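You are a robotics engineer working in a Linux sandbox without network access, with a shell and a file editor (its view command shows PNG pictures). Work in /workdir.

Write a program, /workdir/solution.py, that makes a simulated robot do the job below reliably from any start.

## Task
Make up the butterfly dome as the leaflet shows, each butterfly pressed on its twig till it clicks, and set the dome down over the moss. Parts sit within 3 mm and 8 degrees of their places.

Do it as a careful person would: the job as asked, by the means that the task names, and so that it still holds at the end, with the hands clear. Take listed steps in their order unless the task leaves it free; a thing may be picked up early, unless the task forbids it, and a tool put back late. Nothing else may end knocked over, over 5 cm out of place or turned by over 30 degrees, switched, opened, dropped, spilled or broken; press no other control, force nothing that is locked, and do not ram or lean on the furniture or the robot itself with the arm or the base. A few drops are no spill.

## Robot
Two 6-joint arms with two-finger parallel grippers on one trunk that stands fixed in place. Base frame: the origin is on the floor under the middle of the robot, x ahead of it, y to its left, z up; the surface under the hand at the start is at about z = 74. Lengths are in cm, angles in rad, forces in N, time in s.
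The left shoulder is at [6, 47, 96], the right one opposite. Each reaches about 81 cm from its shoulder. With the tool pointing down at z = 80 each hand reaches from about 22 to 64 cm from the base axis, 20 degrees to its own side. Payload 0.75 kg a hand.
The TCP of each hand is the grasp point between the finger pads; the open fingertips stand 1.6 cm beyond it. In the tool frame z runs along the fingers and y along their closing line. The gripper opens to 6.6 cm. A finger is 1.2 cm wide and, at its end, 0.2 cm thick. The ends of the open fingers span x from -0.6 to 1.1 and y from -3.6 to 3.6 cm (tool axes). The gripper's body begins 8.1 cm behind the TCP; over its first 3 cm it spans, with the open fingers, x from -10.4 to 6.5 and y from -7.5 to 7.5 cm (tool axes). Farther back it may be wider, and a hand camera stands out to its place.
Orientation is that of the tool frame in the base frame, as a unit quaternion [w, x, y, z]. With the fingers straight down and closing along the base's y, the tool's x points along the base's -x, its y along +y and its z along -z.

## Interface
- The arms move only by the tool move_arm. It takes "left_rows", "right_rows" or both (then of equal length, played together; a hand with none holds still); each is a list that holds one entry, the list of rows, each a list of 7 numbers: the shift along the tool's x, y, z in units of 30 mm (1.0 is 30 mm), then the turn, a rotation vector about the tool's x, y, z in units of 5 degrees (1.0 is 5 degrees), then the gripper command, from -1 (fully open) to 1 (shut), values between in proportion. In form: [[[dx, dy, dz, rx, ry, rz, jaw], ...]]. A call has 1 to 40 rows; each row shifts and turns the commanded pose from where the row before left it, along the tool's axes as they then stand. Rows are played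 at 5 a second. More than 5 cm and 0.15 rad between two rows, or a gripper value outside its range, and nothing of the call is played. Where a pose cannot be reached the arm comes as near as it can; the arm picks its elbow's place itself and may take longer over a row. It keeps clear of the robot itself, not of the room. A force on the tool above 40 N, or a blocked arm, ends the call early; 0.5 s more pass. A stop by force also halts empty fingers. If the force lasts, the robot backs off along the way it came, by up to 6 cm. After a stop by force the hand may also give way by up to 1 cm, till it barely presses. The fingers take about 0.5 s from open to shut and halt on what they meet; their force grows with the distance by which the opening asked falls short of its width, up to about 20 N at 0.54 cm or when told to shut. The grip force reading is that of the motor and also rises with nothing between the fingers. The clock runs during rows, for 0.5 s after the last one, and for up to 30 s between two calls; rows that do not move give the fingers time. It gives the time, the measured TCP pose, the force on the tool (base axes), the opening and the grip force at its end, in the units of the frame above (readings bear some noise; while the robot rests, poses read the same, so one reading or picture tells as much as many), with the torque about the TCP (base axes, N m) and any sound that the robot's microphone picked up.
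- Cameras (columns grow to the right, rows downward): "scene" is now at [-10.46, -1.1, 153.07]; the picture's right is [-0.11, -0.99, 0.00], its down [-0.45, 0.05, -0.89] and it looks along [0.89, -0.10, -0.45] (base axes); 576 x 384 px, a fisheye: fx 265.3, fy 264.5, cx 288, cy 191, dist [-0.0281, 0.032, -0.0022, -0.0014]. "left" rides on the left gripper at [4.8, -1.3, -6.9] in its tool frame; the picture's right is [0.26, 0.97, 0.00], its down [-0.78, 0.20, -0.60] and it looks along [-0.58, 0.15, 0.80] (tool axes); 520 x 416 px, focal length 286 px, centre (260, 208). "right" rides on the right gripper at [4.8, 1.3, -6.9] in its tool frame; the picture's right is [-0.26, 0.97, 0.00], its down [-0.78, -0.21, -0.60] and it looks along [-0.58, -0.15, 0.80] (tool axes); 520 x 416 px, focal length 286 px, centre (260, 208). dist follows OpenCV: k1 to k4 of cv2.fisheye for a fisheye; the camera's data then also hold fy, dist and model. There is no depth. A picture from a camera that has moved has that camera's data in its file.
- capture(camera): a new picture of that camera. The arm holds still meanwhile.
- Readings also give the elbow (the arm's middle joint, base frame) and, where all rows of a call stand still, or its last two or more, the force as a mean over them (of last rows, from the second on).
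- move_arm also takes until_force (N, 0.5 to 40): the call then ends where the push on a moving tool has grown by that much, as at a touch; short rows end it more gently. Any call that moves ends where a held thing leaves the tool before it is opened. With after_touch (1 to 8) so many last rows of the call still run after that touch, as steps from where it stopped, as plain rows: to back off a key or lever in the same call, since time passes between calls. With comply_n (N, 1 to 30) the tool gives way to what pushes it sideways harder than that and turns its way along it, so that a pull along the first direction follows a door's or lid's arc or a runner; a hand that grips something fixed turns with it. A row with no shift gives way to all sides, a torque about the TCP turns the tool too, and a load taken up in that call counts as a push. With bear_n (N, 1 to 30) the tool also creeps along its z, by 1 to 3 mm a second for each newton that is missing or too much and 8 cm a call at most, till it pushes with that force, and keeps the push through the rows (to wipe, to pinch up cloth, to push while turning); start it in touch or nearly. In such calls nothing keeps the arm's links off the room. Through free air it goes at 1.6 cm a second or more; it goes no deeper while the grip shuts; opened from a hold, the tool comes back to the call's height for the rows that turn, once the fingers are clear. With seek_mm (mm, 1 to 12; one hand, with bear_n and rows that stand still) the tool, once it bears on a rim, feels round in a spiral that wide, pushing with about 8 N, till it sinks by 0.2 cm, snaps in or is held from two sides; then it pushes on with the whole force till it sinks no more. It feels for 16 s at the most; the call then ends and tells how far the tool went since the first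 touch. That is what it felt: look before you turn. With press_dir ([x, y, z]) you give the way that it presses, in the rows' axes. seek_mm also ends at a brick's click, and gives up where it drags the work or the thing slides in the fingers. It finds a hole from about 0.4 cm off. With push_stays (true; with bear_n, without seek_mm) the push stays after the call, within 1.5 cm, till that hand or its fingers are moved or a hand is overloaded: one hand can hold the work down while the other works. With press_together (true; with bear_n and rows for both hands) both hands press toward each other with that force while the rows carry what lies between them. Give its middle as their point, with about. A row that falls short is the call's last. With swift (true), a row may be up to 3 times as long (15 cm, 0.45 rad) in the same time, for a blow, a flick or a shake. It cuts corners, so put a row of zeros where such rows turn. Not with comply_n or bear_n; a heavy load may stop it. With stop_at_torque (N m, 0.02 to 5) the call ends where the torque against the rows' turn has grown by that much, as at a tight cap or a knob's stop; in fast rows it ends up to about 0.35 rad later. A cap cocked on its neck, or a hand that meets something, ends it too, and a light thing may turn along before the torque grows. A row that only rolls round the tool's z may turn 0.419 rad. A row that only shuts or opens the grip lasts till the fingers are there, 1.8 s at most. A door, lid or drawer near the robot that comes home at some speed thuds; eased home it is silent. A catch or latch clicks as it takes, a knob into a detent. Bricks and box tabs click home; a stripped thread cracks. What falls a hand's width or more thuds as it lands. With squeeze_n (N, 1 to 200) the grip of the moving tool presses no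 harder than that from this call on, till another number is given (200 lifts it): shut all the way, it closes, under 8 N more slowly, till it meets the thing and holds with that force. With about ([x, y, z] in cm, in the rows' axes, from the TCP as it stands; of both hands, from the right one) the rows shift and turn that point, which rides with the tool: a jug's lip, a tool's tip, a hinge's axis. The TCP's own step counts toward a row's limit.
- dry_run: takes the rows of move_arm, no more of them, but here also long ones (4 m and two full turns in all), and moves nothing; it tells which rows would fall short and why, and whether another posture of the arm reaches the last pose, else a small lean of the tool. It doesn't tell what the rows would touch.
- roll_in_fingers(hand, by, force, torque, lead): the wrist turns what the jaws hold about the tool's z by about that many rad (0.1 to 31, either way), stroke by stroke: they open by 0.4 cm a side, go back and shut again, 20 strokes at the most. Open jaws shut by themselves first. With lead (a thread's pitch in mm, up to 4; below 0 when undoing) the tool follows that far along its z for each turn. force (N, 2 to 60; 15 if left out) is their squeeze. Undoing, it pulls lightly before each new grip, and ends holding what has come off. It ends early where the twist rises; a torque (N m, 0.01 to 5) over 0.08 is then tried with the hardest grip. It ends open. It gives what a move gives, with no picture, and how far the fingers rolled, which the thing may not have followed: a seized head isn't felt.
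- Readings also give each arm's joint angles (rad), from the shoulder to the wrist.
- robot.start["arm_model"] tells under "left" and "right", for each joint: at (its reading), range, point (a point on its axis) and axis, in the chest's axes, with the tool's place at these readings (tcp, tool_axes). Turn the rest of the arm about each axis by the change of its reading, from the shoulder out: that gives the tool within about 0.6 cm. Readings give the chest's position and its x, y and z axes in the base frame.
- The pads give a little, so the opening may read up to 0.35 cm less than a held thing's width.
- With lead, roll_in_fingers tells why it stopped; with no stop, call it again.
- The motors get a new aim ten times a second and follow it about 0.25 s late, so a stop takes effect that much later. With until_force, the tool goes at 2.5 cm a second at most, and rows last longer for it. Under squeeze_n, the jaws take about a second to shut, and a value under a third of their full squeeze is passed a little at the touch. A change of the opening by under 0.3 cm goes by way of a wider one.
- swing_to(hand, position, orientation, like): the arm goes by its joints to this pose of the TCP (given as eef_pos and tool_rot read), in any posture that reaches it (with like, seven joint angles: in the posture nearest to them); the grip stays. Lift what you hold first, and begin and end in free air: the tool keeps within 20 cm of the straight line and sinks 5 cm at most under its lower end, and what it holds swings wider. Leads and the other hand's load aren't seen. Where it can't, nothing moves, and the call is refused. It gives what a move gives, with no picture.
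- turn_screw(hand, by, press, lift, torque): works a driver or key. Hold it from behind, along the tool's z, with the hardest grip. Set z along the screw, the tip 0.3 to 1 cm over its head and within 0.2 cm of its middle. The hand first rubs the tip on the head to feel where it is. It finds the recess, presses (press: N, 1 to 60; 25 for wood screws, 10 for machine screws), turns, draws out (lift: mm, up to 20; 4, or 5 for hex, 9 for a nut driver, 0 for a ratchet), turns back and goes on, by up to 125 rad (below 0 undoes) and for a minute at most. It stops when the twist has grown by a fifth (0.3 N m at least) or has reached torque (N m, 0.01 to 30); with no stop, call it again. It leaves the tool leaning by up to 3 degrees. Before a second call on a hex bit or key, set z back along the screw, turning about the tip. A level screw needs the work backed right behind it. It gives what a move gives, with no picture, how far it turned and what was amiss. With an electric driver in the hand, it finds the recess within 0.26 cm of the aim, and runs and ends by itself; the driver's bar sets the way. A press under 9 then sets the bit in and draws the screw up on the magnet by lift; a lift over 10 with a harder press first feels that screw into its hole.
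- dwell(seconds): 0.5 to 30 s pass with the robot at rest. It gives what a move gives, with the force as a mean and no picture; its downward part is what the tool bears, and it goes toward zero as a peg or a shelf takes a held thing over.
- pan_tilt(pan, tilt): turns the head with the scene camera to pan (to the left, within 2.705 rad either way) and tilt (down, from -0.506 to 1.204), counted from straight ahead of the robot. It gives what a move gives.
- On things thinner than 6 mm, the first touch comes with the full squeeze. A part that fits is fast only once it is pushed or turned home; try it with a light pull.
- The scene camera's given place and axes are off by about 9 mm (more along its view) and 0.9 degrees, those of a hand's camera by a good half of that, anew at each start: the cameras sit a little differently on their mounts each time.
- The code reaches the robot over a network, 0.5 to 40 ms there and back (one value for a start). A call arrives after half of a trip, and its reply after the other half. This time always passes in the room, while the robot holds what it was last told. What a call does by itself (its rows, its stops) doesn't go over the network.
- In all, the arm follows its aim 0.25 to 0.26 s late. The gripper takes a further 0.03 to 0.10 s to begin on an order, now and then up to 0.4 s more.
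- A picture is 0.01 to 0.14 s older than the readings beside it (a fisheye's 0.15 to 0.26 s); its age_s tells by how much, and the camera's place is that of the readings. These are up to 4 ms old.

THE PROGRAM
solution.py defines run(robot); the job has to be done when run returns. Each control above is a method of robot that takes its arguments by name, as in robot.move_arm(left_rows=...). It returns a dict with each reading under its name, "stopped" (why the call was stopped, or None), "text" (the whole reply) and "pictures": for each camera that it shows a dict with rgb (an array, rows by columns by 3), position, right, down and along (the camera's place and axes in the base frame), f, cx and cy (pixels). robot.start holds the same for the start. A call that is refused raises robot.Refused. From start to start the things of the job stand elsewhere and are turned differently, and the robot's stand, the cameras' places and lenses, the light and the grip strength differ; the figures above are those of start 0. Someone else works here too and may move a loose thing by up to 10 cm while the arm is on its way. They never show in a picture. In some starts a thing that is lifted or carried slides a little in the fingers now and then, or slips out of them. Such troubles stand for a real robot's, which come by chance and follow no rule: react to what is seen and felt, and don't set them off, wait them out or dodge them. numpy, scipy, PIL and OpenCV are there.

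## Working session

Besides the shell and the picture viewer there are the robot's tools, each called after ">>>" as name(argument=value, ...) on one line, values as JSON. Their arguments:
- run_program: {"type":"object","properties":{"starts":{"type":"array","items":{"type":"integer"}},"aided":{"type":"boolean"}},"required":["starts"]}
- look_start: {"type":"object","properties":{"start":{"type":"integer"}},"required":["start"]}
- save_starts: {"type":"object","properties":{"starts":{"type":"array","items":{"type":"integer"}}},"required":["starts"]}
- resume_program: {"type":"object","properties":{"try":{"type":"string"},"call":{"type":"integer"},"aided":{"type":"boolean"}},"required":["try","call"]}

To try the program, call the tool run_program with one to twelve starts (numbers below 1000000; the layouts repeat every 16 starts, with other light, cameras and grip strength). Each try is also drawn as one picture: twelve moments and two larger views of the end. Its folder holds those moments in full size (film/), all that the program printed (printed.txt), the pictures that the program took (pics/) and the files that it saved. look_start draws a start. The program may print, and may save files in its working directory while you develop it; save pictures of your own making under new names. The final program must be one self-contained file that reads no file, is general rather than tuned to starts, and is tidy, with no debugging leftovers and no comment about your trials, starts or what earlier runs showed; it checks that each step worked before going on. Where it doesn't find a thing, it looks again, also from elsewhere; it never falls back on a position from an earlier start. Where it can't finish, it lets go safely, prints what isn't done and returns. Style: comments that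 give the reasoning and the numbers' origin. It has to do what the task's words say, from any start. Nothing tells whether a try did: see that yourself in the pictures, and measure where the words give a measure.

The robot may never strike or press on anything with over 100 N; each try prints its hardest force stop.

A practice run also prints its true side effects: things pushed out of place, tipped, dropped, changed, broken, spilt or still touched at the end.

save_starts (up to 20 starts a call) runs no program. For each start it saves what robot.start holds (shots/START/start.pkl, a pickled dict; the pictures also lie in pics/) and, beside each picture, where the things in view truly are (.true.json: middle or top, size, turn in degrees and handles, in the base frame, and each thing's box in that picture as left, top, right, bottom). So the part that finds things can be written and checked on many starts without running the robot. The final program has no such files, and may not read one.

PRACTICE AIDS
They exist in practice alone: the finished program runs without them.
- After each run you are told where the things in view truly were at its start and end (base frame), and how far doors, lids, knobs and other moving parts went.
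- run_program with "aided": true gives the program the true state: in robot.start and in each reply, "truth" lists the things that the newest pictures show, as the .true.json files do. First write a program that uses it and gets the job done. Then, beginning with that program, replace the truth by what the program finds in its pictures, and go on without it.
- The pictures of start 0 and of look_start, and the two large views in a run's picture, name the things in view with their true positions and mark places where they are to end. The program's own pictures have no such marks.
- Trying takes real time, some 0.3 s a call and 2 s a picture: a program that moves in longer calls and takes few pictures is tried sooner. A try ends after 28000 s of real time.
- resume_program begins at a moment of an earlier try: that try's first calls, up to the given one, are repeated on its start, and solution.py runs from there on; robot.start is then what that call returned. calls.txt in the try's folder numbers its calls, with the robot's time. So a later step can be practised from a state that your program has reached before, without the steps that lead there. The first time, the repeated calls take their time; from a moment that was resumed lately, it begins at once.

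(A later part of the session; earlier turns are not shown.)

```bash
cd /workdir; cat src/i_job.py src/b0_solid.py src/b1_kit.py
```

```text
# ---------------------------------------------------------------- the job

def leaflet():
    """The seats in the leaflet's order; within a step the far ones first, so that no hand reaches over a part."""
    pegs = {hole: Seat(f"{kind.name} in the {hole} hole", kind, make_pose([*HOLES[hole], -PEG]), step,
                       depth=PEG + 0.1, push=1.2)  # the brass ring round a hole stands 0.1 proud
            for step, kind, hole in ((2, CRYSTAL, "rear"), (2, TOADSTOOL, "middle"), (2, TOADSTOOL, "front"),
                                     (3, LONG_TWIG, "rear right"), (3, SHORT_TWIG, "front right"),
                                     (3, LONG_TWIG, "rear left"), (3, SHORT_TWIG, "front left"))}
    pins = [Seat(f"{kind.name} on the {hole} twig", kind, make_pose((pegs[hole].kind.height - SOCKET) * UP), step,
                 pegs[hole], depth=SOCKET, push=3)
            for step, kind, hole in ((4, YELLOW, "front left"), (4, PINK, "front right"),
                                     (5, BLUE, "rear left"), (5, ORANGE, "rear right"))]
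    # The dome's rim has to clear the highest butterflies, 10 over the plinth.
    dome = Seat("dome over the moss", DOME, make_pose(PLINTH * UP), 6, depth=-PLINTH, clear=10.2, push=0.3)
    return [*pegs.values(), *pins, dome]


class Job(Hands):
    """Works through the leaflet, and takes up again what goes wrong."""

    def __init__(self, robot):
        super().__init__(robot)
        self.seats = leaflet()
        self.surveyed = False
        self.hints = []  # where missing things were last

    def open_seats(self):
        return [seat for seat in self.seats if not seat.thing]

    def loose(self, kind):
        seated = [seat.thing for seat in self.seats]
        return [thing for thing in self.things if thing.kind is kind and thing not in seated]

    def forget(self, thing):
        self.things.remove(thing)
        self.hints.append(np.r_[thing.mark[:2], self.base.pose[2, 3] + BOARD + thing.kind.mark[2]])

    def take_stock(self, seats):
        """Make sure of the dome, the one tall thing in the arms' way, and find what is missing for these seats."""
        if not self.surveyed:
            for arm in self.arms:
                self.park(arm)
            self.find_base()
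            views = self.survey(self.arms, FAR_STOPS)
            self.search(views)
            self.hunt([])
            self.survey(self.arms[::-1], NEAR_STOPS, views)
            self.surveyed = True
        for dome in self.loose(DOME):
            with contextlib.suppress(Unseen):
                view = self.look(self.nearest_arms(dome.mark)[0], dome.mark, 33, 55 * DEG, 0, without=[dome])
                if not self.refit([view], dome, np.array([1e-3] * 3 + [0.2, 0.2, 0.02])):
                    self.forget(dome)
        if self.hints or not all(self.loose(seat.kind) for seat in seats):
            self.hunt(self.hints)
            self.hints = []

    def choose(self, seats):
        """The move for the first of these seats that has a good one, or else the best there is."""
        moves = []
        for seat in seats:
            moves += [self.plan(thing, seat) for thing in self.loose(seat.kind)]
            if any(move.merit > 0.05 for move in moves):
                break
        # A part that has fallen on the base goes first: it may lie in its twin's way.
        best = max(moves, key=lambda move: move.merit * (1 + 9 * (length(move.thing.mark - self.base.mark) < 8)),
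                   default=None)
        if not best or best.merit <= 0:
            for thing in {move.thing for move in moves}:  # a second look may show it otherwise
                self.forget(thing)
            raise Failed(f"the {seats[0].kind.name} can't be {'gripped' if best else 'found'}")
        return best

    def deliver(self, arm, seat):
        """Take the held part to its seat; after a mishap that leaves it in the fingers, once more."""
        for last in (False, True):
            try:
                arm.load.pose = arm.pose @ arm.grip
                if not self.in_mouth(arm.load, seat):
                    self.lift(arm)
                    self.measure_grip(arm, [self.snap(arm)])
                    self.bring(arm, seat)
                return self.insert(arm, seat) if seat.depth else self.set_down(arm, seat)
            except Failed:
                if self.has_clicked(seat):
                    return
                if last or not arm.holds:
                    raise

    def let_go(self, arm):
        """Empty a hand after a failure; what it still holds is first set down on a free spot."""
        with contextlib.suppress(Failed):
            self.park(self.other(arm))
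        for rests in (None, None, [(arm.pose @ arm.grip)[:3, :3]]) if arm.holds else ():
            with contextlib.suppress(Failed):
                self.lift(arm)
                seat = max(self.stopovers(arm.load, rests), key=lambda seat: self.approach(arm, seat)[0], default=None)
                if seat and arm.holds:
                    self.bring(arm, seat)
                    self.set_down(arm, seat)
                    break
        for _ in range(3):
            with contextlib.suppress(Failed):
                return self.release(arm)

    def carry_out(self, move):
        arm, thing, seat = move.arm, move.thing, move.seat
        taken_at, self.heard = thing.pose @ move.hold, ""
        try:
            self.grasp(arm, thing, move.hold, move.width)
            self.deliver(arm, seat)
            seat.pressings += 1
            self.release(arm)
        except Failed:
            self.spoiled.append(taken_at)
            self.let_go(arm)
            self.forget(thing)
            raise
        if not self.check(thing, seat):
            self.forget(thing)

    def claim(self, seats):
        """Count a seat done whose part is seen in it. Pressed home twice, a part is as well in as it will go."""
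        for seat in seats:
            for thing in self.loose(seat.kind):
                placed = self.sits(thing, seat) or (seat.pressings > 1 and self.in_mouth(thing, seat))
                if placed and (seat.clicked or not seat.holder):
                    seat.thing = thing
                    return True
        return False

    def clear_hands(self):
        for arm in self.arms * 2:  # one arm may have to wait till the other is out of its way
            with contextlib.suppress(Failed):
                self.park(arm)

    def advance(self):
        seats = [seat for seat in self.open_seats() if seat.step == self.open_seats()[0].step]
        self.take_stock(seats)
        if not self.claim(seats):
            self.carry_out(self.choose(seats))
            self.claim(seats)


def run(robot):
    job = Job(robot)
    fruitless = 0  # rounds since a seat was last done; a stopover or a dropped part costs one or two
    while job.open_seats() and fruitless < 10:
        before = len(job.open_seats())
        try:
            job.advance()
        except Failed as trouble:
            print(f"Trouble: {trouble}.")
            job.clear_hands()
        fruitless = 0 if len(job.open_seats()) < before else fruitless + 1
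    job.clear_hands()
    for seat in job.seats:
        if not seat.thing:
            print(f"Not done: {seat.name}.")
        elif not job.sits(seat.thing, seat):
            print(f"Pressed home, but not seen to sit exactly: {seat.name}.")

# ---------------------------------------------------------------- shapes

class Solid:
    """A convex piece of a thing, of one colour."""

    def __init__(self, colour, corners):
        self.colour = colour
        self.corners = np.array(corners, float)
        self.planes = np.unique(ConvexHull(self.corners).equations.round(4), axis=0)
        self.middle = (self.corners.min(0) + self.corners.max(0)) / 2
        self.radius = length(self.corners - self.middle).max()

    def hides(self, eye, points):
        """Which points lie in or behind this solid, seen from the eye."""
        hidden = length(np.cross(unit(points - eye), self.middle - eye)) < self.radius
        if hidden.any():
            start = self.planes[:, :3] @ eye + self.planes[:, 3]
            rate = (points[hidden] - eye) @ self.planes[:, :3].T + 1e-12
            crossing = -start / rate
            enter = np.max(np.where(rate < 0, crossing, 0), axis=1)
            leave = np.min(np.where(rate > 0, crossing, 1), axis=1)
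            hidden[hidden] = enter < np.minimum(leave, 1)
        return hidden


def lathe(colour, profile, sides=24, at=(0, 0)):
    """A solid of revolution about z from (radius, height) pairs."""
    angles = np.arange(sides) * 2 * np.pi / sides
    return Solid(colour, [(at[0] + r * np.cos(a), at[1] + r * np.sin(a), z) for r, z in profile for a in angles])



def block(radius, bottom, top, half=(0, 0), at=(0, 0)):
    """What the hands keep out of: an upright cylinder or, with `half` its half sides, a rounded box."""
    return np.array([*at, (bottom + top) / 2, *half, (top - bottom) / 2, radius])


def block_gap(shape, points):
    """How far points, given in the block's frame, lie outside it (negative: inside)."""
    beyond = np.abs(points - shape[:3]) - shape[3:6]
    side = length(np.maximum(beyond[..., :2], 0)) - shape[6]
    return np.where((side > 0) & (beyond[..., 2] > 0), np.hypot(side, beyond[..., 2]), np.maximum(side, beyond[..., 2]))


def block_solid(shape):
    turns = (np.arange(16) + 0.5) * np.pi / 8
    round_ = np.stack([np.cos(turns), np.sin(turns)], axis=1)
    return Solid("", [shape[:3] + [x, y, z] for x, y in round_ * shape[6] + np.sign(round_) * shape[3:5]
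                      for z in (-shape[5], shape[5])])


# ---------------------------------------------------------------- the kit
# Its sizes were measured by fitting outlines to close pictures. A part's origin is the middle
# of its foot and its z points up. The base's origin is the middle of the moss's top, x to the rear.

TABLE_Z = 74.0  # given with the task
BOARD, TABLE, PLINTH = -2.4, -3.5, -0.8  # their tops, from the top of the moss
BOARD_AT, BOARD_HALF = np.array([-1.0, 0.0]), np.array([16.0, 33.0])
HOLES = {"rear": (5.0, 0), "middle": (-0.2, 0), "front": (-4.7, 0), "rear left": (2.5, 3.1),
         "rear right": (2.5, -3.1), "front left": (-2.1, 3.4), "front right": (-2.1, -3.4)}
PEG, PIN, SOCKET = 1.2, 0.8, 0.7  # the length of a peg and of a twig's pin, and how deep that goes into a butterfly


class Kind:
    """A sort of thing: its looks, its bulk, where it is gripped and how it can rest.

    `grips` holds (height, width, headings, liking), with the tool's headings that put the pads on good faces.
    `rests` holds (lean, spin): it rests spun about its z and then leant about y. All these angles are degrees.
    """

    def __init__(self, name, colour, solids, blocks, grips=(), rests=((0, 0),), symmetry=0):
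        self.name, self.colour, self.solids, self.blocks, self.grips = name, colour, solids, blocks, grips
        self.rests = [about(1, lean * DEG) @ about(2, spin * DEG) for lean, spin in rests]
        self.symmetry = symmetry  # the turn after which it looks the same, 0 if it is round
        self.corners = np.concatenate([solid.corners for solid in solids])
        self.height = self.corners[:, 2].max()
        self.patch = np.concatenate([solid.corners for solid in solids if solid.colour == colour])
        self.mark = (self.patch.min(0) + self.patch.max(0)) / 2  # the middle of its main colour


ALL_ROUND = range(0, 360, 10)


def twig(name, height):
    top = height - PIN
    solids = [lathe("bark", [(0.4, 0), (0.4, PEG)]), lathe("bark", [(0.655, PEG), (0.655, top)]),
              lathe("brass", [(0.32, top), (0.32, height - 0.18), (0.18, height)])]
    # Held low, it swings less in the fingers, and the hand's camera has its foot in view.
    grips = [(top - down, 1.3, ALL_ROUND, 0.82 + 0.08 * down) for down in (0.9, 1.8, 3.2) if top - down > 3]
    return Kind(name, "bark", solids, [block(0.66, 0, height)], grips, ((0, 0), (90, 0)))


def butterfly(colour):
    """The head points along x. The wings are egg-shaped plates, 0.36 thick, that rise by 0.24 rad."""
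    turn = np.arange(24) * np.pi / 12
    solids = [lathe("black", [(0.72, 0), (0.72, 0.98)]),
              Solid("black", [(x, r * np.cos(a), 1.42 + r * np.sin(a))
                              for x, r in ((-1.05, 0.1), (0.3, 0.23), (1.0, 0.13)) for a in turn[::3]])]
    for middle, long, wide, heading, egg in (((0.587, 1.157), 1.027, 0.667, 0.87, 0),
                                             ((-0.694, 0.832), 0.754, 0.623, 2.424, 0.27)):
        edge = np.stack([long * np.cos(turn), wide * np.sin(turn) * (1 + egg * np.cos(turn))], axis=1)
        edge = edge @ about(2, heading)[:2, :2].T + middle
        solids += [Solid(colour, [(x, side * (y - 0.043 * face), 1.065 + 0.244 * y + 0.175 * face)
                                  for x, y in edge for face in (-1, 1)]) for side in (-1, 1)]
    # From a fore wing to the opposite hind wing the grip passes over the socket, so a push doesn't tip it.
    grips = [(1.3, 4.1, (33, -33, 147, -147), 1)]
    blocks = [block(0.72, 0, 1), block(0.6, 0.9, 1.8, (0.85, 1.45), (0.05, 0))]
    rests = (0, 0), (55, 0), (55, 180), (50, 105), (50, -105), (180, 0)
    return Kind(colour + " butterfly", colour, solids, blocks, grips, rests, 360)


BASE = Kind("base", "moss",
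            [lathe("moss", [(6.555, PLINTH), (6.555, -0.02)], 96)]
            + [lathe("hole", [(0.615, -0.015), (0.615, -0.005)], at=hole) for hole in HOLES.values()],
            [block(7.85, TABLE, PLINTH), block(6.6, TABLE, 0)])
CRYSTAL = Kind("crystal", "purple",
               [lathe("purple", [(0.4, 0), (0.4, PEG)]), lathe("purple", [(0.79, PEG), (0.925, 4.06), (0, 5.4)], 6)],
               [block(0.93, 0, 5.4)], [(3.2, 1.6, range(0, 360, 60), 1), (3.2, 1.8, range(30, 360, 60), 0.6), (3.2, 1.7, range(15, 360, 30), 0.5)],
               ((0, 0), (87, 30)), 60)
TOADSTOOL = Kind("toadstool", "red",
                 [lathe("cream", [(0.4, 0), (0.4, 1.28)]), lathe("cream", [(0.68, 1.28), (0.51, 2.57)]),
                  lathe("red", [(1.13, 2.57), (1.2, 2.77), (1.22, 3.3), (1.04, 3.7), (0.77, 4.0), (0.25, 4.27)])],
                 [block(0.68, 0, 2.5), block(1.22, 2.5, 3.7), block(0.9, 3.7, 4.2)],
                 [(3.0, 2.4, ALL_ROUND, 1), (3.4, 2.4, ALL_ROUND, 0.6)],
                 ((0, 0), (77, 0), (94, 0), (135, 0), (180, 0)))
LONG_TWIG, SHORT_TWIG = twig("long twig", 9.4), twig("short twig", 6.0)
YELLOW, PINK, BLUE, ORANGE = (butterfly(colour) for colour in ("yellow", "pink", "blue", "orange"))
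# Of the dome only the brass shows well: the band round its rim, and its knob.
DOME = Kind("dome", "brass",
            [lathe("band", [(7.1, 0), (7.1, 0.4)], 96), lathe("brass", [(1.97, 13.77), (1.97, 13.94), (0.67, 14.17)]),
             lathe("brass", [(0.67, 13.9), (0.67, 14.75)]),
             lathe("brass", [(1.1, 14.75), (1.385, 15.05), (1.385, 16.2), (1.1, 16.5)])],
            [block(7.1, 0, 11.5), block(6.4, 11.5, 13), block(4.5, 13, 14), block(1.4, 14, 16.5)],
            [(15.6, 2.8, ALL_ROUND, 1)])
# The band shows only from the side, not through the glass or from over 45 degrees: as if this cone hid it.
GLASS = lathe("", [(6.5, 0.6), (10.5, 3.6)])
# In the base's frame: the two racks and four studs, the cleats round the base, the board and the table.
HOLDERS = [block(0.3, BOARD, -1.1, (11.7, 1.2), (-1.5, 16)), block(0.3, BOARD, -1.1, (9, 1.2), (-2, 25))]
HOLDERS += [block(0.7, BOARD, -1.4, at=(x, y)) for x in (-12, -4.5) for y in (-15, -23.5)]
CLEATS = block(1, BOARD, -1.6, (8.2, 8.2))
GROUND = [block(0.1, -50, BOARD, BOARD_HALF, BOARD_AT), block(200, -50, TABLE)]
# Behind the board the leaflet leans back, 27 high; beside the board are baskets, 10 high.
SURROUNDINGS = [block(1, -50, 7, (10, 60), (31, 0)), block(1, -50, 24, (10, 60), (35, 0)),
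                block(1, -50, 6, (12, 12), (18, 51)), block(1, -50, 6, (12, 12), (18, -51))]


class Thing:
    def __init__(self, kind, pose):
        self.kind, self.pose = kind, pose

    @property
    def mark(self):
        return apply(self.pose, self.kind.mark)
```

```bash
cd /workdir; cat src/f_look.py src/g_find.py; cat dev/debug.py dev/tr.sh
```

```text
# ---------------------------------------------------------------- looking

SIGHT = unit(np.array([0, -0.25, 1]))  # in a hand's picture, the middle of what its fingers leave free
WIDE = (24, 18, 12, 8, 5, 3, 2, 2)  # search widths for a fit from a poor guess
HOLDER_SOLIDS = [block_solid(shape) for shape in HOLDERS]
# Where the left hand looks to calibrate itself; the right one mirrors it. Each stop is a point in the base's
# frame, the distance, and slope and heading in degrees. The far stops also show the whole board; the near
# ones are like the postures of the work, and safe only once it is known where the parts stand.
FAR_STOPS = [(0, 0, 30, 60, 0), (0, 0, 27, 50, 50), (0, 0, 27, 55, -50), (-16, 3, 32, 75, -20),
             (-14, 19, 34, 75, 20), (-2, 28, 34, 65, 60), (8, 22, 34, 65, -10), (10, 6, 32, 60, 10)]
NEAR_STOPS = [(0, 0, 17, 35, 0), (0, 0, 18, 50, 25)]


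def spread(turn, shift, spin=None):
    return np.array([turn, turn, turn if spin is None else spin, shift, shift, shift])


def pose_gap(poses, pose):
    return np.concatenate([rotvec(poses[..., :3, :3] @ pose[:3, :3].T), poses[..., :3, 3] - pose[:3, 3]], axis=-1)


def weights_of(fit, floor):
    """A matrix that scales a pose's gap to a fit by the fit's certainty, which is never better than the floor."""
    doubt = inverse(fit.information + 1e-6 * np.eye(6)) + np.diag(floor ** 2)
    return np.linalg.cholesky(inverse(doubt)).T


class Eyes(Space):
    """Finds the base, calibrates the arms on it, and finds and measures the parts."""

    def snap(self, arm):
        picture = self.call("capture", camera=arm.side)["pictures"][arm.side]
        arm.reading = camera_pose(picture) @ inverse(arm.given_mount)
        view = View(picture, np.eye(4))
        view.arm, view.motors, view.opening = arm, arm.motors, arm.opening
        self.orient(view)
        other = self.other(arm)
        view.blockers.append((other.pose, finger_solids(other.opening, 0.08)))
        return view

    def orient(self, view):
        """Give a hand's view its pose by the present calibration, and balance its colours on the board."""
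        arm = view.arm
        tool = arm.pose_at(view.motors + arm.errors[:6])
        view.pose, view.blockers = tool @ arm.mount, [(tool, finger_solids(view.opening, 0.08))]
        spots = apply(self.base.pose, [(x, y, BOARD) for x in range(-14, 13, 2) for y in range(-30, 31, 2)
                                       if np.hypot(x, y) > 11])
        colours = sample(view.rgb, view.project(spots[view.sees(spots)]))
        colours = colours[(colours[:, 2] > 0.85 * colours[:, 0]) & (colours[:, 1] > 70)]  # not wood, not a hand
        if len(colours) > 15:  # the brighter part of it is out of the shadows
            arm.board_rgb = np.median(colours[colours[:, 1] >= np.quantile(colours[:, 1], 0.3)], axis=0)
        view.balance(arm.board_rgb)

    def look(self, arm, target, distance, slope, heading=None, across=None, without=()):
        """Take a picture of a point from as near as can be to this distance and slope (down from level).

        The line of sight is to be turned by `heading` from the arm's own, or to cross the heading `across` squarely.
        """
        natural = np.arctan2(*(target - arm.shoulder)[1::-1])
        headings, tilts, stretches = (grid.ravel() for grid in np.meshgrid(
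            natural + np.radians(np.arange(-90, 91, 10)), np.radians(np.arange(-30, 71, 7)), [1, 1.2, 1.45, 1.8, 2.3]))
        turns = tool_turn(headings, tilts)
        reach = apply(arm.mount, distance * stretches[:, None] * SIGHT)
        joints = arm.solve(make_pose(target - np.einsum("nij,nj->ni", turns, reach), turns))
        stretches, joints = stretches[slack(joints) > 0], joints[slack(joints) > 0]
        eyes = (arm.pose_at(joints) @ arm.mount)[:, :3, 3]
        rays = unit(target - eyes)
        headings = np.arctan2(rays[:, 1], rays[:, 0])
        cost = np.log(stretches) + 1.5 * np.abs(np.arcsin(-rays[:, 2]) - slope) + 0.03 * length(joints - arm.wish)
        if heading is not None:
            cost += np.abs(wrap(headings - natural - heading))
        if across is not None:
            cost += 2 * np.cos(headings - across) ** 2
        sight = target - rays[:, None] * np.arange(1.5, distance - 4, 0.8)[:, None]
        seen = self.gaps(sight, np.zeros(sight.shape[1]), self.obstacles(without, caution=False), self.other(arm))
        cost += 1.5 * np.clip(0.6 - seen, 0, 1)
        cost[self.clearance(arm, joints, OPEN) < 1.5] = np.inf
        arm.jaw = OPEN
        for best in np.argsort(cost)[:8]:
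            if np.isfinite(cost[best]) and self.route(arm, joints[best])[1] <= 0:
                self.travel(arm, joints[best])
                return self.snap(arm)
        raise Unseen(f"the {arm.side} hand has nowhere to look from")

    def blockers(self, place, without=()):
        """(pose, solids) of what may hide a place."""
        found = [(thing.pose, thing.kind.solids) for thing in self.things
                 if thing not in without and length(thing.mark - place) < 20]
        return found + [(self.base.pose, [BASE.solids[0], *HOLDER_SOLIDS])] * (self.base not in without)

    def fit(self, views, kind, guess, doubt, without=(), **options):
        blockers = self.blockers(guess[:3, 3], [self.base] if kind is BASE else without)
        return Fit(views, kind.solids, guess, doubt, blockers + [(guess, [GLASS])] * (kind is DOME), **options)

    def find_base(self):
        """Roughly, with the head camera: the patch of moss green that is as large as the moss."""
        for pan, tilt in ((0, 0.9), (0.4, 0.8), (-0.4, 0.8), (0, 0.6)):
            self.call("pan_tilt", pan=pan, tilt=tilt)
            picture = self.call("capture", camera="scene")["pictures"]["scene"]
            view = View(picture, camera_pose(picture))
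            grey = np.median(view.rgb[view.rgb.sum(axis=2) > 200], axis=0)  # walls and board are nearly grey
            view.balance(grey * BOARD_RGB / BOARD_RGB[1])
            fits = []
            for middle, area in view.blobs("moss"):
                place = view.at_height(middle, TABLE_Z - TABLE)
                expected = cv2.contourArea(cv2.convexHull(view.project(BASE.patch + place).astype(np.float32)))
                if 0.5 < area / expected < 1.5 and length(place[:2]) < 80:
                    fits.append(Fit([view], BASE.solids[:1], make_pose(place), np.array([0.01] * 3 + [2, 2, 0.1])))
            best = max(fits, key=lambda fit: fit.share, default=None)
            if best and best.share > 0.5:
                self.base = Thing(BASE, make_pose(best.pose[:3, 3]))
                return
        raise Failed("the mossy base is nowhere to be seen")

    def sight_base(self, view):
        """Note in a view where the base and the hand's own fingertips are, in the camera's frame."""
        places = [view.at_height(middle, self.base.pose[2, 3]) for middle, area in view.blobs("moss") if area > 1500]
        turns = [about(2, yaw) @ self.base.pose[:3, :3] for yaw in (0, -0.3, 0.3)]
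        guesses = [self.base.pose] + [make_pose(place, turn) for place in places for turn in turns
                                      if length(place - self.base.mark) < 10]
        view.sightings = {}
        fit = max((Fit([view], BASE.solids, guess, spread(0.05, 2, 0.2), reaches=(25, 20, 16, 12, 12, 8, 5, 3, 2, 2))
                   for guess in guesses), key=lambda fit: fit.share)
        if fit.share > 0.65 and fit.counts[0] > 200:
            view.sightings["base"] = inverse(view.pose) @ fit.pose, weights_of(fit, spread(0.002, 0.05))
        tool, view.blockers = view.blockers[0][0], []
        fit = Fit([view], finger_solids(view.opening)[:2], tool, spread(0.01, 0.5), frame=tool,
                  blockers=[(tool, finger_solids(view.opening, 0.5)[2:])], reaches=(45, 35, 25, 20, 16, 12, 8, 5, 3, 2, 2))
        if fit.share > 0.8:
            view.sightings["fingers"] = inverse(view.pose) @ fit.pose, weights_of(fit, spread(0.02, 0.1))

    def calibrate(self, views):
        """Find the arms' errors and the base's pose that explain all sightings, and pose the views anew."""
        # How far off they may be: joints, camera turn, camera place, shoulder (from the task's figures).
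        doubts = np.r_[[0.01] * 3, [0.04] * 3, [0.007] * 3, [0.5] * 3, [0.3] * 3]
        start = np.r_[self.arms[0].errors, self.arms[1].errors,
                      self.base.pose[:2, 3], TABLE_Z - TABLE, yaw_of(self.base.pose)]

        def misfits(values):
            self.arms[0].errors, self.arms[1].errors = values[:15], values[15:30]
            base = make_pose(values[30:33], about(2, values[33]))
            rows = [values[:30] / np.tile(doubts, 2), (values[30:] - start[30:]) / [2, 2, 0.05, 0.3]]
            for view in views:
                camera = view.arm.pose_at(view.motors + view.arm.errors[:6]) @ view.arm.mount
                for what, (seen, weights) in view.sightings.items():
                    rows.append(weights @ (pose_gap(camera @ seen, base) if what == "base"
                                           else pose_gap(view.arm.mount @ seen, np.eye(4))))
            return np.concatenate(rows)

        best = least_squares(misfits, start, loss="soft_l1", f_scale=3, x_scale="jac").x
        self.arms[0].errors, self.arms[1].errors = best[:15], best[15:30]
        self.move_base(make_pose(best[30:33], about(2, best[33])), np.inf)
        for arm, before in zip(self.arms, (start[:6], start[15:21])):
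            arm.wish = arm.wish + arm.errors[:6] - before
        for view in views:
            self.orient(view)

    def survey(self, arms, stops, views=()):
        """Calibrate the arms on the base from these stops and the earlier views. Gives all the views."""
        views = list(views)
        for arm in arms:
            self.park(self.other(arm))
            for x, y, distance, slope, heading in stops:
                target = apply(self.base.pose, [x, arm.sign * y, 0])
                with contextlib.suppress(Unseen):
                    views.append(self.look(arm, target, distance, slope * DEG, arm.sign * heading * DEG))
                    self.sight_base(views[-1])
                    self.calibrate(views)
            if sum("base" in view.sightings for view in views if view.arm is arm) < 2:
                raise Failed(f"the {arm.side} hand can't make out the base")
        return views

    def move_base(self, pose, reach):
        """Give the base a new pose, and with it all that stands within reach of its middle."""
        change = pose @ inverse(self.base.pose)
        for thing in self.standing() + [self.base]:
            if length(thing.pose[:2, 3] - pose[:2, 3]) < reach:
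                thing.pose = change @ thing.pose

    def register(self, views):
        """The base sits loosely: measure it anew, then take up what is left of each camera's error on it."""
        fit = self.fit(views, BASE, self.base.pose, np.array([1e-4, 1e-4, 0.03, 0.2, 0.2, 1e-3]))
        if fit.share > 0.5:
            self.move_base(fit.pose, 7)
        for view in views:
            fit = self.fit([view], BASE, self.base.pose, spread(0.003, 0.1))
            if fit.share > 0.5:
                view.pose = self.base.pose @ inverse(fit.pose) @ view.pose


# ---------------------------------------------------------------- finding the parts

KIT = [DOME, CRYSTAL, TOADSTOOL, TOADSTOOL, LONG_TWIG, LONG_TWIG, SHORT_TWIG, SHORT_TWIG, YELLOW, PINK, BLUE, ORANGE]


def cover(views, kind, poses):
    """For each pose, how well the inside of a part's outline has the part's colours."""
    total = 0
    for solid in kind.solids:
        points = apply(poses, solid.middle + 0.75 * (solid.corners[::1 + len(solid.corners) // 20] - solid.middle))
        for view in views:
            own, main = (sample(view.mask(colour), view.project(points)) for colour in (solid.colour, kind.colour))
            total += np.maximum(own, 0.7 * main).mean(axis=1)  # a piece may be hidden behind the main one
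    return total / len(kind.solids)


def guesses(views, kind, place):
    """For each way a part can rest at about this place, the three most promising headings."""
    # Half hidden, a long part looks shifted along its axis.
    marks = kind.mark + np.outer([0, -0.15, 0.15, -0.3, 0.3], UP) * np.ptp(kind.patch[:, 2])
    for rest in kind.rests:
        turns = about(2, np.arange(0, 360 if lean_of(rest) > 0.1 else max(kind.symmetry, 1), 15) * DEG) @ rest
        poses = np.array([make_pose(place - turns @ mark, turns) for mark in marks])
        covers = cover(views, kind, poses.reshape(-1, 4, 4)).reshape(len(marks), -1)
        best = covers.max(axis=0)
        peaks = np.flatnonzero((best >= np.roll(best, 1)) & (best >= np.roll(best, -1)))
        for peak in peaks[np.argsort(-best[peaks])[:3]]:
            yield poses[np.argmax(covers[:, peak]), peak]


class Finder(Eyes):
    """Keeps track of the kit's parts, wherever they stand or lie."""

    def missing(self):
        return collections.Counter(KIT) - collections.Counter(thing.kind for thing in self.things)

    def hotspots(self, views, kind):
        """Places that have a kind's colour in most of the views that show them, and their votes.

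        They are sought along the line of sight of each patch, where it would be about as large as the part.
        """
        lowest = min((rest @ kind.mark)[2] - (kind.corners @ rest[2]).min() for rest in kind.rests)
        heights = self.base.pose[2, 3] + TABLE + lowest + np.arange(-0.5, 13, 0.25)[:, None]
        size = ConvexHull(kind.patch).area / 4  # the mean area of a convex body's shadow
        places = [np.zeros((0, 3))]
        for view in views:
            for middle, area in view.blobs(kind.colour):
                line = view.at_height(middle, heights)
                share = area * (length(line - view.pose[:3, 3]) / view.focal[0]) ** 2 / size
                places.append(line[(share > 0.15) & (share < 5)])
        places = np.concatenate(places)
        # Not on the leaflet's pictures or in the baskets, and not in a thing that is known.
        known = [(thing.pose, thing.kind.blocks) for thing in self.standing() + [self.base]]
        places = places[(length(places - self.base.mark) < 55)
                        & (self.point_gaps(places * [1, 1, 0] + TABLE_Z * UP, [(self.base.pose, SURROUNDINGS)]) > -2)
                        & (self.point_gaps(places, known) > 0.25)]
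        votes = np.zeros(len(places))
        for view in views:
            votes += view.sees(places) * (1.6 * sample(view.patches(kind.colour), view.project(places)) - 0.6)
        return places[votes > 1.3], votes[votes > 1.3]

    def could_rest(self, kind, pose):
        """Whether a part in this pose neither floats nor is sunk deeper than its peg, to within a fit's error."""
        ground, corners = [(self.base.pose, GROUND + BASE.blocks)], apply(pose, kind.corners)
        return (self.point_gaps(corners[kind.corners[:, 2] >= PEG], ground).min() > -0.5
                and self.point_gaps(corners, ground + self.obstacles(caution=False)).min() < 0.8)

    def recognise(self, views, kinds, place):
        """The part, of one of these kinds, whose outline fits best at this place, if any fits."""
        views = sorted((view for view in views if view.sees(place[None], self.blockers(place))[0]),
                       key=lambda view: length(view.pose[:3, 3] - place))[:6]
        best, most = None, 0
        for kind in kinds if len(views) > 1 else ():
            for guess in guesses(views, kind, place):
                upright = lean_of(guess) < 0.1
                fit = self.fit(views, kind, guess, spread(0.01 if upright else 0.2, 0.8, 0.3), frame=make_pose(place))
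                evidence = np.sum(2 * fit.hits - fit.counts)  # edges found, less edges missed
                if (evidence > most and np.sum((fit.shares > 0.5) & (fit.hits > 15)) > 1
                        and (upright or lean_of(fit.pose) > 0.3) and self.could_rest(kind, fit.pose)):
                    best, most = Thing(kind, fit.pose), evidence
        return best

    def search(self, views):
        """Find in these views whatever is missing."""
        for colour in dict.fromkeys(kind.colour for kind in self.missing()):
            kinds = [kind for kind in dict.fromkeys(KIT) if kind.colour == colour]
            places, votes = self.hotspots(views, kinds[-1])
            for _ in range(14):
                if not len(places) or not any(self.missing()[kind] for kind in kinds):
                    break
                near = length(places - places[np.argmax(votes)]) < 2
                thing = self.recognise(views, kinds, np.median(places[near & (votes > 0.75 * votes.max())], axis=0))
                if thing:
                    near |= self.point_gaps(places, [(thing.pose, thing.kind.blocks)]) < 0.8
                    if self.missing()[thing.kind] and all(length(thing.mark - known.mark) > 1 for known in self.things):
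                        self.things.append(thing)
                places, votes = places[~near], votes[~near]

    def hunt(self, hints):
        """Look for what is missing: from all sides where it was last, and then all over the table."""
        stops = [(arm, hint, heading) for hint in hints for arm in self.nearest_arms(hint) for heading in (0, 45, -45)]
        for arm in self.arms:
            stops += [(arm, apply(self.base.pose, [x, arm.sign * y, BOARD]), 30 * (-1) ** (x + y // 16))
                      for x, y in itertools.product((-23, -12, -1, 12), (2, 18, 34))]
        views = []
        for count, (arm, target, heading) in enumerate(stops, 1):
            if not self.missing():
                return
            self.park(self.other(arm))
            with contextlib.suppress(Unseen):
                views.append(self.look(arm, target, 32, 65 * DEG, heading * DEG))
            if count % 3 == 0:
                self.search(views)

# ======== development only ========
import pickle, time, traceback, sys
np.set_printoptions(precision=2, suppress=True, linewidth=200)
_LOGF=open('trace.txt','w'); _VIEWS=[]; _FITS=[]; _STATE={'truth':[], 't':0}
def say(*a): print('%.0f'%_STATE['t'],*a,file=_LOGF,flush=True)
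def _wrap(cls,name,after=None,before=None):
    f=getattr(cls,name,None)
    if f is None: return
    def g(self,*a,**k):
        if before: before(self,*a,**k)
        t=time.process_time(); r=f(self,*a,**k); _STATE['dt']=time.process_time()-t
        if after: after(self,r,*a,**k)
        return r
    setattr(cls,name,g)
def _pose(P): return f"{P[:3,3]} lean {np.degrees(lean_of(P)):.1f} yaw {np.degrees(yaw_of(P)):.0f}"
def _truth(kind,P):
    c=apply(P,(kind.corners.min(0)+kind.corners.max(0))/2); T=[t for t in _STATE['truth'] if kind.name in t['name'] and 'board' not in t['name'] and 'leaflet' not in t['name']]
    if not T: return ''
    t=min(T,key=lambda t:length(t['centre']-c)); return f"| truth err {c-t['centre']} tilt {t['tilt']} yaw {t['yaw']+90}"
def _snap(self,v,arm):
    v.n=len(_VIEWS); _VIEWS.append(dict(png=cv2.imencode('.png',v.rgb.astype(np.uint8))[1],side=arm.side,motors=arm.motors,opening=arm.opening,pose=v.pose,board=arm.board_rgb,hands=[(a.pose,a.opening) for a in (arm,self.other(arm))],truth=_STATE['truth'],t=_STATE['t']))
    say('  snap',v.n,arm.side,'eye',v.pose[:3,3])
def _orient(self,r,v):
    if hasattr(v,'n'): _VIEWS[v.n].update(pose=v.pose,board=v.arm.board_rgb,hands=[(v.blockers[0][0],v.opening)])
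def _fit(self,f,views,kind,guess,doubt,without=(),**k):
    if _STATE.get('quiet'): return
    _FITS.append(dict(views=[(v.n,v.pose) for v in views],kind=kind.name,guess=guess,pose=f.pose,doubt=doubt,opts=k,base=self.base.pose,others=[(t.kind.name,t.pose) for t in self.things if t not in without]))
    if kind is BASE and len(views)==1 and f.share>.6: return
    say('  fit',len(_FITS)-1,kind.name,f.shares,f.counts,_pose(f.pose),'moved',f.pose[:3,3]-guess[:3,3],_truth(kind,f.pose) if kind is not BASE else '')
def _glide(self,r,goal,step=.5):
    p=self.grip[:3,3] if self.load else PAD
    say('    glide',self.side[0],'to',apply(goal,p),'miss(r,t,z mm)',(about(2,-self.wish[0])@(apply(self.pose,p)-apply(goal,p))*10).round(1),'F',_STATE['reply'][self.side+'_force'],'w',self.opening,'call',_STATE.get('n'))
def _tool(T): return f"{T[:3,3]} tilt {np.degrees(np.arcsin(-T[2,0])):.0f} head {np.degrees(np.arctan2(-T[0,1],T[1,1])):.0f}"
_wrap(Eyes,'snap',_snap); _wrap(Eyes,'orient',_orient); _wrap(Eyes,'fit',_fit); _wrap(Arm,'glide',_glide)
_wrap(Arm,'set_jaw',lambda s,r,o,**k:say('    jaw',round(o,2),'->',s.opening,_STATE['reply'][s.side+'_grasp_force'],'call',_STATE.get('n')))
_wrap(Space,'travel',lambda s,r,a,g:say('  travel',a.side,_tool(a.pose_at(g)),'miss',a.pose[:3,3]-a.pose_at(g)[:3,3],'q',g,'call',_STATE.get('n')))
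_wrap(Eyes,'calibrate',lambda s,r,V:say('  cal',list(V[-1].sightings),np.degrees(V[-1].arm.errors[:9]),V[-1].arm.errors[9:],_pose(s.base.pose),'%.1fs'%_STATE['dt']))
_wrap(Planner,'plan',lambda s,r,t,seat,*a,**k:say('PLAN',seat.name,'from',t.mark,'%.2f'%r.merit,r.arm.side,_tool(t.pose@r.hold),r.seat.name[:8],'%.1fs'%_STATE['dt']))
_wrap(Arm,'nudge',lambda s,r,d:say('    nudge',d,'foot',apply(s.pose,s.grip[:3,3] if s.load else PAD),'F',_STATE['reply'][s.side+'_force'],'w',s.opening,'call',_STATE.get('n')))
_wrap(Hands,'check',lambda s,r,t,seat:say('CHECK',seat.name,r,_pose(inverse(s.goal(seat))@t.pose)))
for _n in ('lift','release'): setattr(Hands,_n,lambda s,a,f=getattr(Hands,_n):f(a))
for _n in ('grasp','lift','release','bring','set_down','post_watcher','insert','press'): _wrap(Hands,_n,before=lambda s,*a,_n=_n,**k:say(_n.upper(),'call',_STATE.get('n')))
_wrap(Hands,'watch',lambda s,r,a,seat,*x,**k:say('  WATCH offset',s.misfit(a.load,seat)[:3,3],'lean %.1f'%np.degrees(lean_of(a.load.pose))))
def _finit(s,*a): say('FAILED',*a); Exception.__init__(s,*a)
Failed.__init__=_finit
_wrap(Finder,'search',lambda s,r,v:(_STATE.update(quiet=0,base=s.base.pose),say('SEARCH',[x.n for x in v],'missing',[k.name for k in s.missing()],'%.0fs'%_STATE['dt']),[say('   found',t.kind.name,_pose(t.pose)) for t in s.things if t not in _STATE['had']]),lambda s,v:_STATE.update(quiet=1,had=list(s.things)))
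_wrap(Job,'forget',lambda s,r,t:say('FORGET',t.kind.name))
class _Robot:
    def __init__(s,r): s.r=r; _STATE['n']=0
    def __getattr__(s,n):
        f=getattr(s.r,n)
        if n in('start','Refused'): return f
        def g(**k):
            _STATE['n']+=1; r=f(**k)
            if n=='capture':
                _STATE['truth']=r.get('truth',[])
                if k['camera']=='scene': _STATE.setdefault('scene',[]).append(r['pictures']['scene'])
            else:
                _STATE['reply']=r; _STATE['t']=r['time']
                x=[l for l in r['text'].split('\n') if not l.startswith(('left_','right_','chest','head ','time','left joints','right joints'))]
                if x: say('  TEXT',str(x)[:400])
            return r
        return g
_run=run
def run(robot):
    try: _run(_Robot(robot))
    except Exception: say(traceback.format_exc()); print(traceback.format_exc()[-600:])
    finally: pickle.dump((_VIEWS,_FITS,_STATE.get('scene'),_STATE.get('base')),open('log.pkl','wb')); say('cpu',time.process_time())
#!/bin/bash
# tr.sh RUN from to
awk -v a=${2:-0} -v b=${3:-99999} '$1>=a && $1<=b' runs/$1/trace.txt | grep -v -E " snap [0-9]" | sed -e 's/miss(r,t,z mm)/m/; s/  */ /g; s/F \[[^]]*\]//' | cut -c1-${4:-165}
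```

```bash
cd /workdir; grep -E "PLAN|FAILED|CHECK|FORGET" runs/022_start47/trace.txt | cut -c1-190 | head -90
```

```text
160 PLAN crystal in the rear hole from [61.74 19.51 77.93] 0.10 left [61.71 19.53 79.21] tilt 30 head -31 stopover 2.1s
214 CHECK stopover True [ 0.15 -0.05  0.03] lean 0.4 yaw 59
218 PLAN crystal in the rear hole from [46.56  5.63 77.82] 0.35 right [46.26  5.47 79.02] tilt 52 head 29 crystal  0.1s
301 CHECK crystal in the rear hole True [-0.07 -0.08 -0.04] lean 0.5 yaw 61
310 PLAN toadstool in the middle hole from [44.55 -3.61 78.55] 0.72 right [44.38 -3.57 78.89] tilt 40 head -15 toadstoo 0.4s
310 PLAN toadstool in the middle hole from [44.48 17.28 78.6 ] 0.66 left [44.23 17.5  78.89] tilt 52 head -40 toadstoo 0.3s
391 CHECK toadstool in the middle hole True [-0.01 -0.02 -0.03] lean 0.8 yaw 40
397 PLAN toadstool in the front hole from [44.48 17.28 78.6 ] 0.72 left [44.23 17.5  78.89] tilt 52 head -40 toadstoo 0.4s
479 CHECK toadstool in the front hole True [-0.02  0.   -0.04] lean 0.2 yaw 21
485 PLAN long twig in the rear right hole from [60.92 14.76 79.71] 0.61 left [60.89 15.07 82.91] tilt 53 head -84 long twi 0.2s
485 PLAN long twig in the rear right hole from [49.   14.83 79.53] 0.65 right [48.82 14.51 81.32] tilt 54 head 57 long twi 0.4s
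510 FAILED the right arm was stopped: it fell short
515 FORGET long twig
548 PLAN long twig in the rear right hole from [60.92 14.76 79.71] 0.61 left [60.89 15.07 82.91] tilt 53 head -84 long twi 0.3s
548 PLAN long twig in the rear right hole from [49.01 14.72 79.53] 0.64 left [48.68 14.97 82.7 ] tilt 58 head -38 long twi 0.5s
602 FAILED the left arm was stopped: it fell short
643 FAILED the left arm was stopped: it fell short
687 FORGET long twig
716 PLAN long twig in the rear right hole from [60.92 14.76 79.71] 0.60 left [60.89 15.07 82.91] tilt 53 head -84 long twi 0.3s
716 PLAN long twig in the rear right hole from [46.48 27.82 75.36] 0.47 left [48.04 30.59 75.86] tilt -33 head 61 long twi 0.2s
754 FAILED the left arm doesn't reach that far
760 FAILED the long twig can't be put there as it is held
798 FORGET long twig
829 PLAN long twig in the rear right hole from [46.48 27.82 75.36] 0.47 left [48.04 30.59 75.86] tilt -33 head 61 long twi 0.2s
829 PLAN long twig in the rear right hole from [46.09 -7.83 75.28] 0.40 right [48.25 -9.82 76.06] tilt -7 head -42 long twi 0.2s
910 CHECK long twig in the rear right hole True [ 0.02 -0.02  0.02] lean 0.3 yaw -56
916 PLAN short twig in the front right hole from [66.98 14.73 77.83] 0.58 left [66.78 14.93 80.25] tilt 48 head -47 short tw 0.2s
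916 PLAN short twig in the front right hole from [54.99 14.81 77.88] 0.58 left [55.03 15.08 80.31] tilt 48 head -98 short tw 0.3s
988 CHECK short twig in the front right hole True [ 0.05 -0.01  0.  ] lean 0.2 yaw 9
995 PLAN long twig in the rear left hole from [46.09 -7.83 75.28] 0.18 right [46.89 -8.6  76.12] tilt 27 head 138 long twi 0.2s
1199 CHECK long twig in the rear left hole True [ 0.15 -0.01 -0.05] lean 0.6 yaw 16
1210 PLAN short twig in the front left hole from [54.99 14.81 77.88] 0.84 left [54.92 14.88 80.35] tilt 35 head -48 short tw 0.3s
1285 CHECK short twig in the front left hole True [ 0.02 -0.06 -0.03] lean 0.2 yaw -5
1291 PLAN yellow butterfly on the front left twig from [ 47.6  -16.42  77.35] 0.55 right [ 47.52 -16.76  78.05] tilt 46 head 33 yellow b 0.1s
1371 CHECK yellow butterfly on the front left twig True [0.01 0.05 0.02] lean 1.0 yaw -2
1378 PLAN pink butterfly on the front right twig from [ 55.05 -24.74  77.43] 0.90 right [ 55.21 -24.93  78.17] tilt 25 head 33 pink but 0.1s
1450 CHECK pink butterfly on the front right twig True [0.04 0.   0.01] lean 1.2 yaw -2
1455 PLAN blue butterfly on the rear left twig from [ 54.98 -16.27  77.47] 0.22 right [ 55.09 -16.49  78.21] tilt 30 head 34 stopover 1.4s
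1509 CHECK stopover True [ 0.41 -0.06  0.16] lean 0.6 yaw -1
1514 PLAN blue butterfly on the rear left twig from [46.91 -1.54 76.59] 0.84 left [46.76 -1.25 77.29] tilt 43 head -13 blue but 0.1s
1648 FAILED the left arm doesn't reach that far
1652 FAILED the blue butterfly can't be put there as it is held
1694 FORGET blue butterfly
1727 PLAN blue butterfly on the rear left twig from [47.33 27.93 76.37] 0.65 left [47.15 27.65 77.08] tilt 44 head 105 blue but 0.0s
1909 FAILED the blue butterfly won't go home
1923 FAILED the robot refused move_arm: row 2 steps farther than a row can; nothing moved
1959 FORGET blue butterfly
1994 PLAN blue butterfly on the rear left twig from [46.65  5.21 76.32] 0.79 left [46.38  5.42 77.02] tilt 46 head 7 blue but 0.1s
2190 FAILED the blue butterfly won't go home
2364 FAILED the blue butterfly won't go home
2409 FORGET blue butterfly
2442 PLAN blue butterfly on the rear left twig from [47.5  28.27 76.35] 0.81 left [47.76 28.48 77.05] tilt 44 head -94 blue but 0.0s
2640 FAILED the blue butterfly won't go home
2644 FAILED the blue butterfly can't be put there as it is held
2654 FAILED the left arm doesn't reach that far
2654 FAILED the left arm doesn't reach that far
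2654 FAILED the left arm doesn't reach that far
2662 FORGET blue butterfly
2697 PLAN blue butterfly on the rear left twig from [60.63  0.17 79.32] 0.00 left [59.81  0.04 79.33] tilt -60 head -154 blue but 0.0s
2697 PLAN orange butterfly on the rear right twig from [ 47.54 -24.75  77.31] 0.79 right [ 47.44 -25.11  78.  ] tilt 48 head 33 orange b 0.0s
2770 CHECK orange butterfly on the rear right twig True [ 0.   -0.05  0.03] lean 1.3 yaw -0
2777 PLAN blue butterfly on the rear left twig from [60.64  0.26 79.32] 0.00 left [59.83  0.12 79.33] tilt -60 head -153 blue but 0.0s
2777 FORGET blue butterfly
2777 FAILED the blue butterfly can't be gripped
2819 PLAN blue butterfly on the rear left twig from [60.99  0.41 79.1 ] 0.00 left [61.65  0.32 79.59] tilt -17 head 22 blue but 0.0s
2819 FORGET blue butterfly
2819 FAILED the blue butterfly can't be gripped
2909 PLAN blue butterfly on the rear left twig from [60.97  0.34 78.94] 0.00 left [61.63  0.29 79.45] tilt -17 head 24 blue but 0.0s
2909 FORGET blue butterfly
2909 FAILED the blue butterfly can't be gripped
2997 PLAN blue butterfly on the rear left twig from [60.94  0.32 78.95] 0.00 left [61.63  0.31 79.41] tilt -21 head 27 blue but 0.0s
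2997 FORGET blue butterfly
2997 FAILED the blue butterfly can't be gripped
3111 PLAN blue butterfly on the rear left twig from [60.95  0.35 78.94] 0.00 left [61.67  0.36 79.35] tilt -21 head 31 blue but 0.0s
3111 FORGET blue butterfly
3111 FAILED the blue butterfly can't be gripped
3201 PLAN blue butterfly on the rear left twig from [60.98  0.34 78.96] 0.00 left [61.62  0.27 79.48] tilt -16 head 23 blue but 0.0s
3201 FORGET blue butterfly
3201 FAILED the blue butterfly can't be gripped
3238 PLAN blue butterfly on the rear left twig from [61.31  0.23 78.73] 0.00 left [61.97  0.15 79.22] tilt -14 head 28 blue but 0.0s
3238 FORGET blue butterfly
3238 FAILED the blue butterfly can't be gripped
3271 PLAN blue butterfly on the rear left twig from [61.24  0.06 78.91] 0.00 left [60.43  0.26 78.92] tilt -60 head -177 blue but 0.0s
3271 FORGET blue butterfly
3271 FAILED the blue butterfly can't be gripped
3296 PLAN blue butterfly on the rear left twig from [60.93  0.35 78.96] 0.00 left [61.6   0.31 79.45] tilt -19 head 24 blue but 0.0s
3296 FORGET blue butterfly
3296 FAILED the blue butterfly can't be gripped
3384 PLAN blue butterfly on the rear left twig from [60.82  0.18 79.18] 0.00 left [61.59  0.25 79.49] tilt -29 head 32 blue but 0.0s
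3384 FORGET blue butterfly
```

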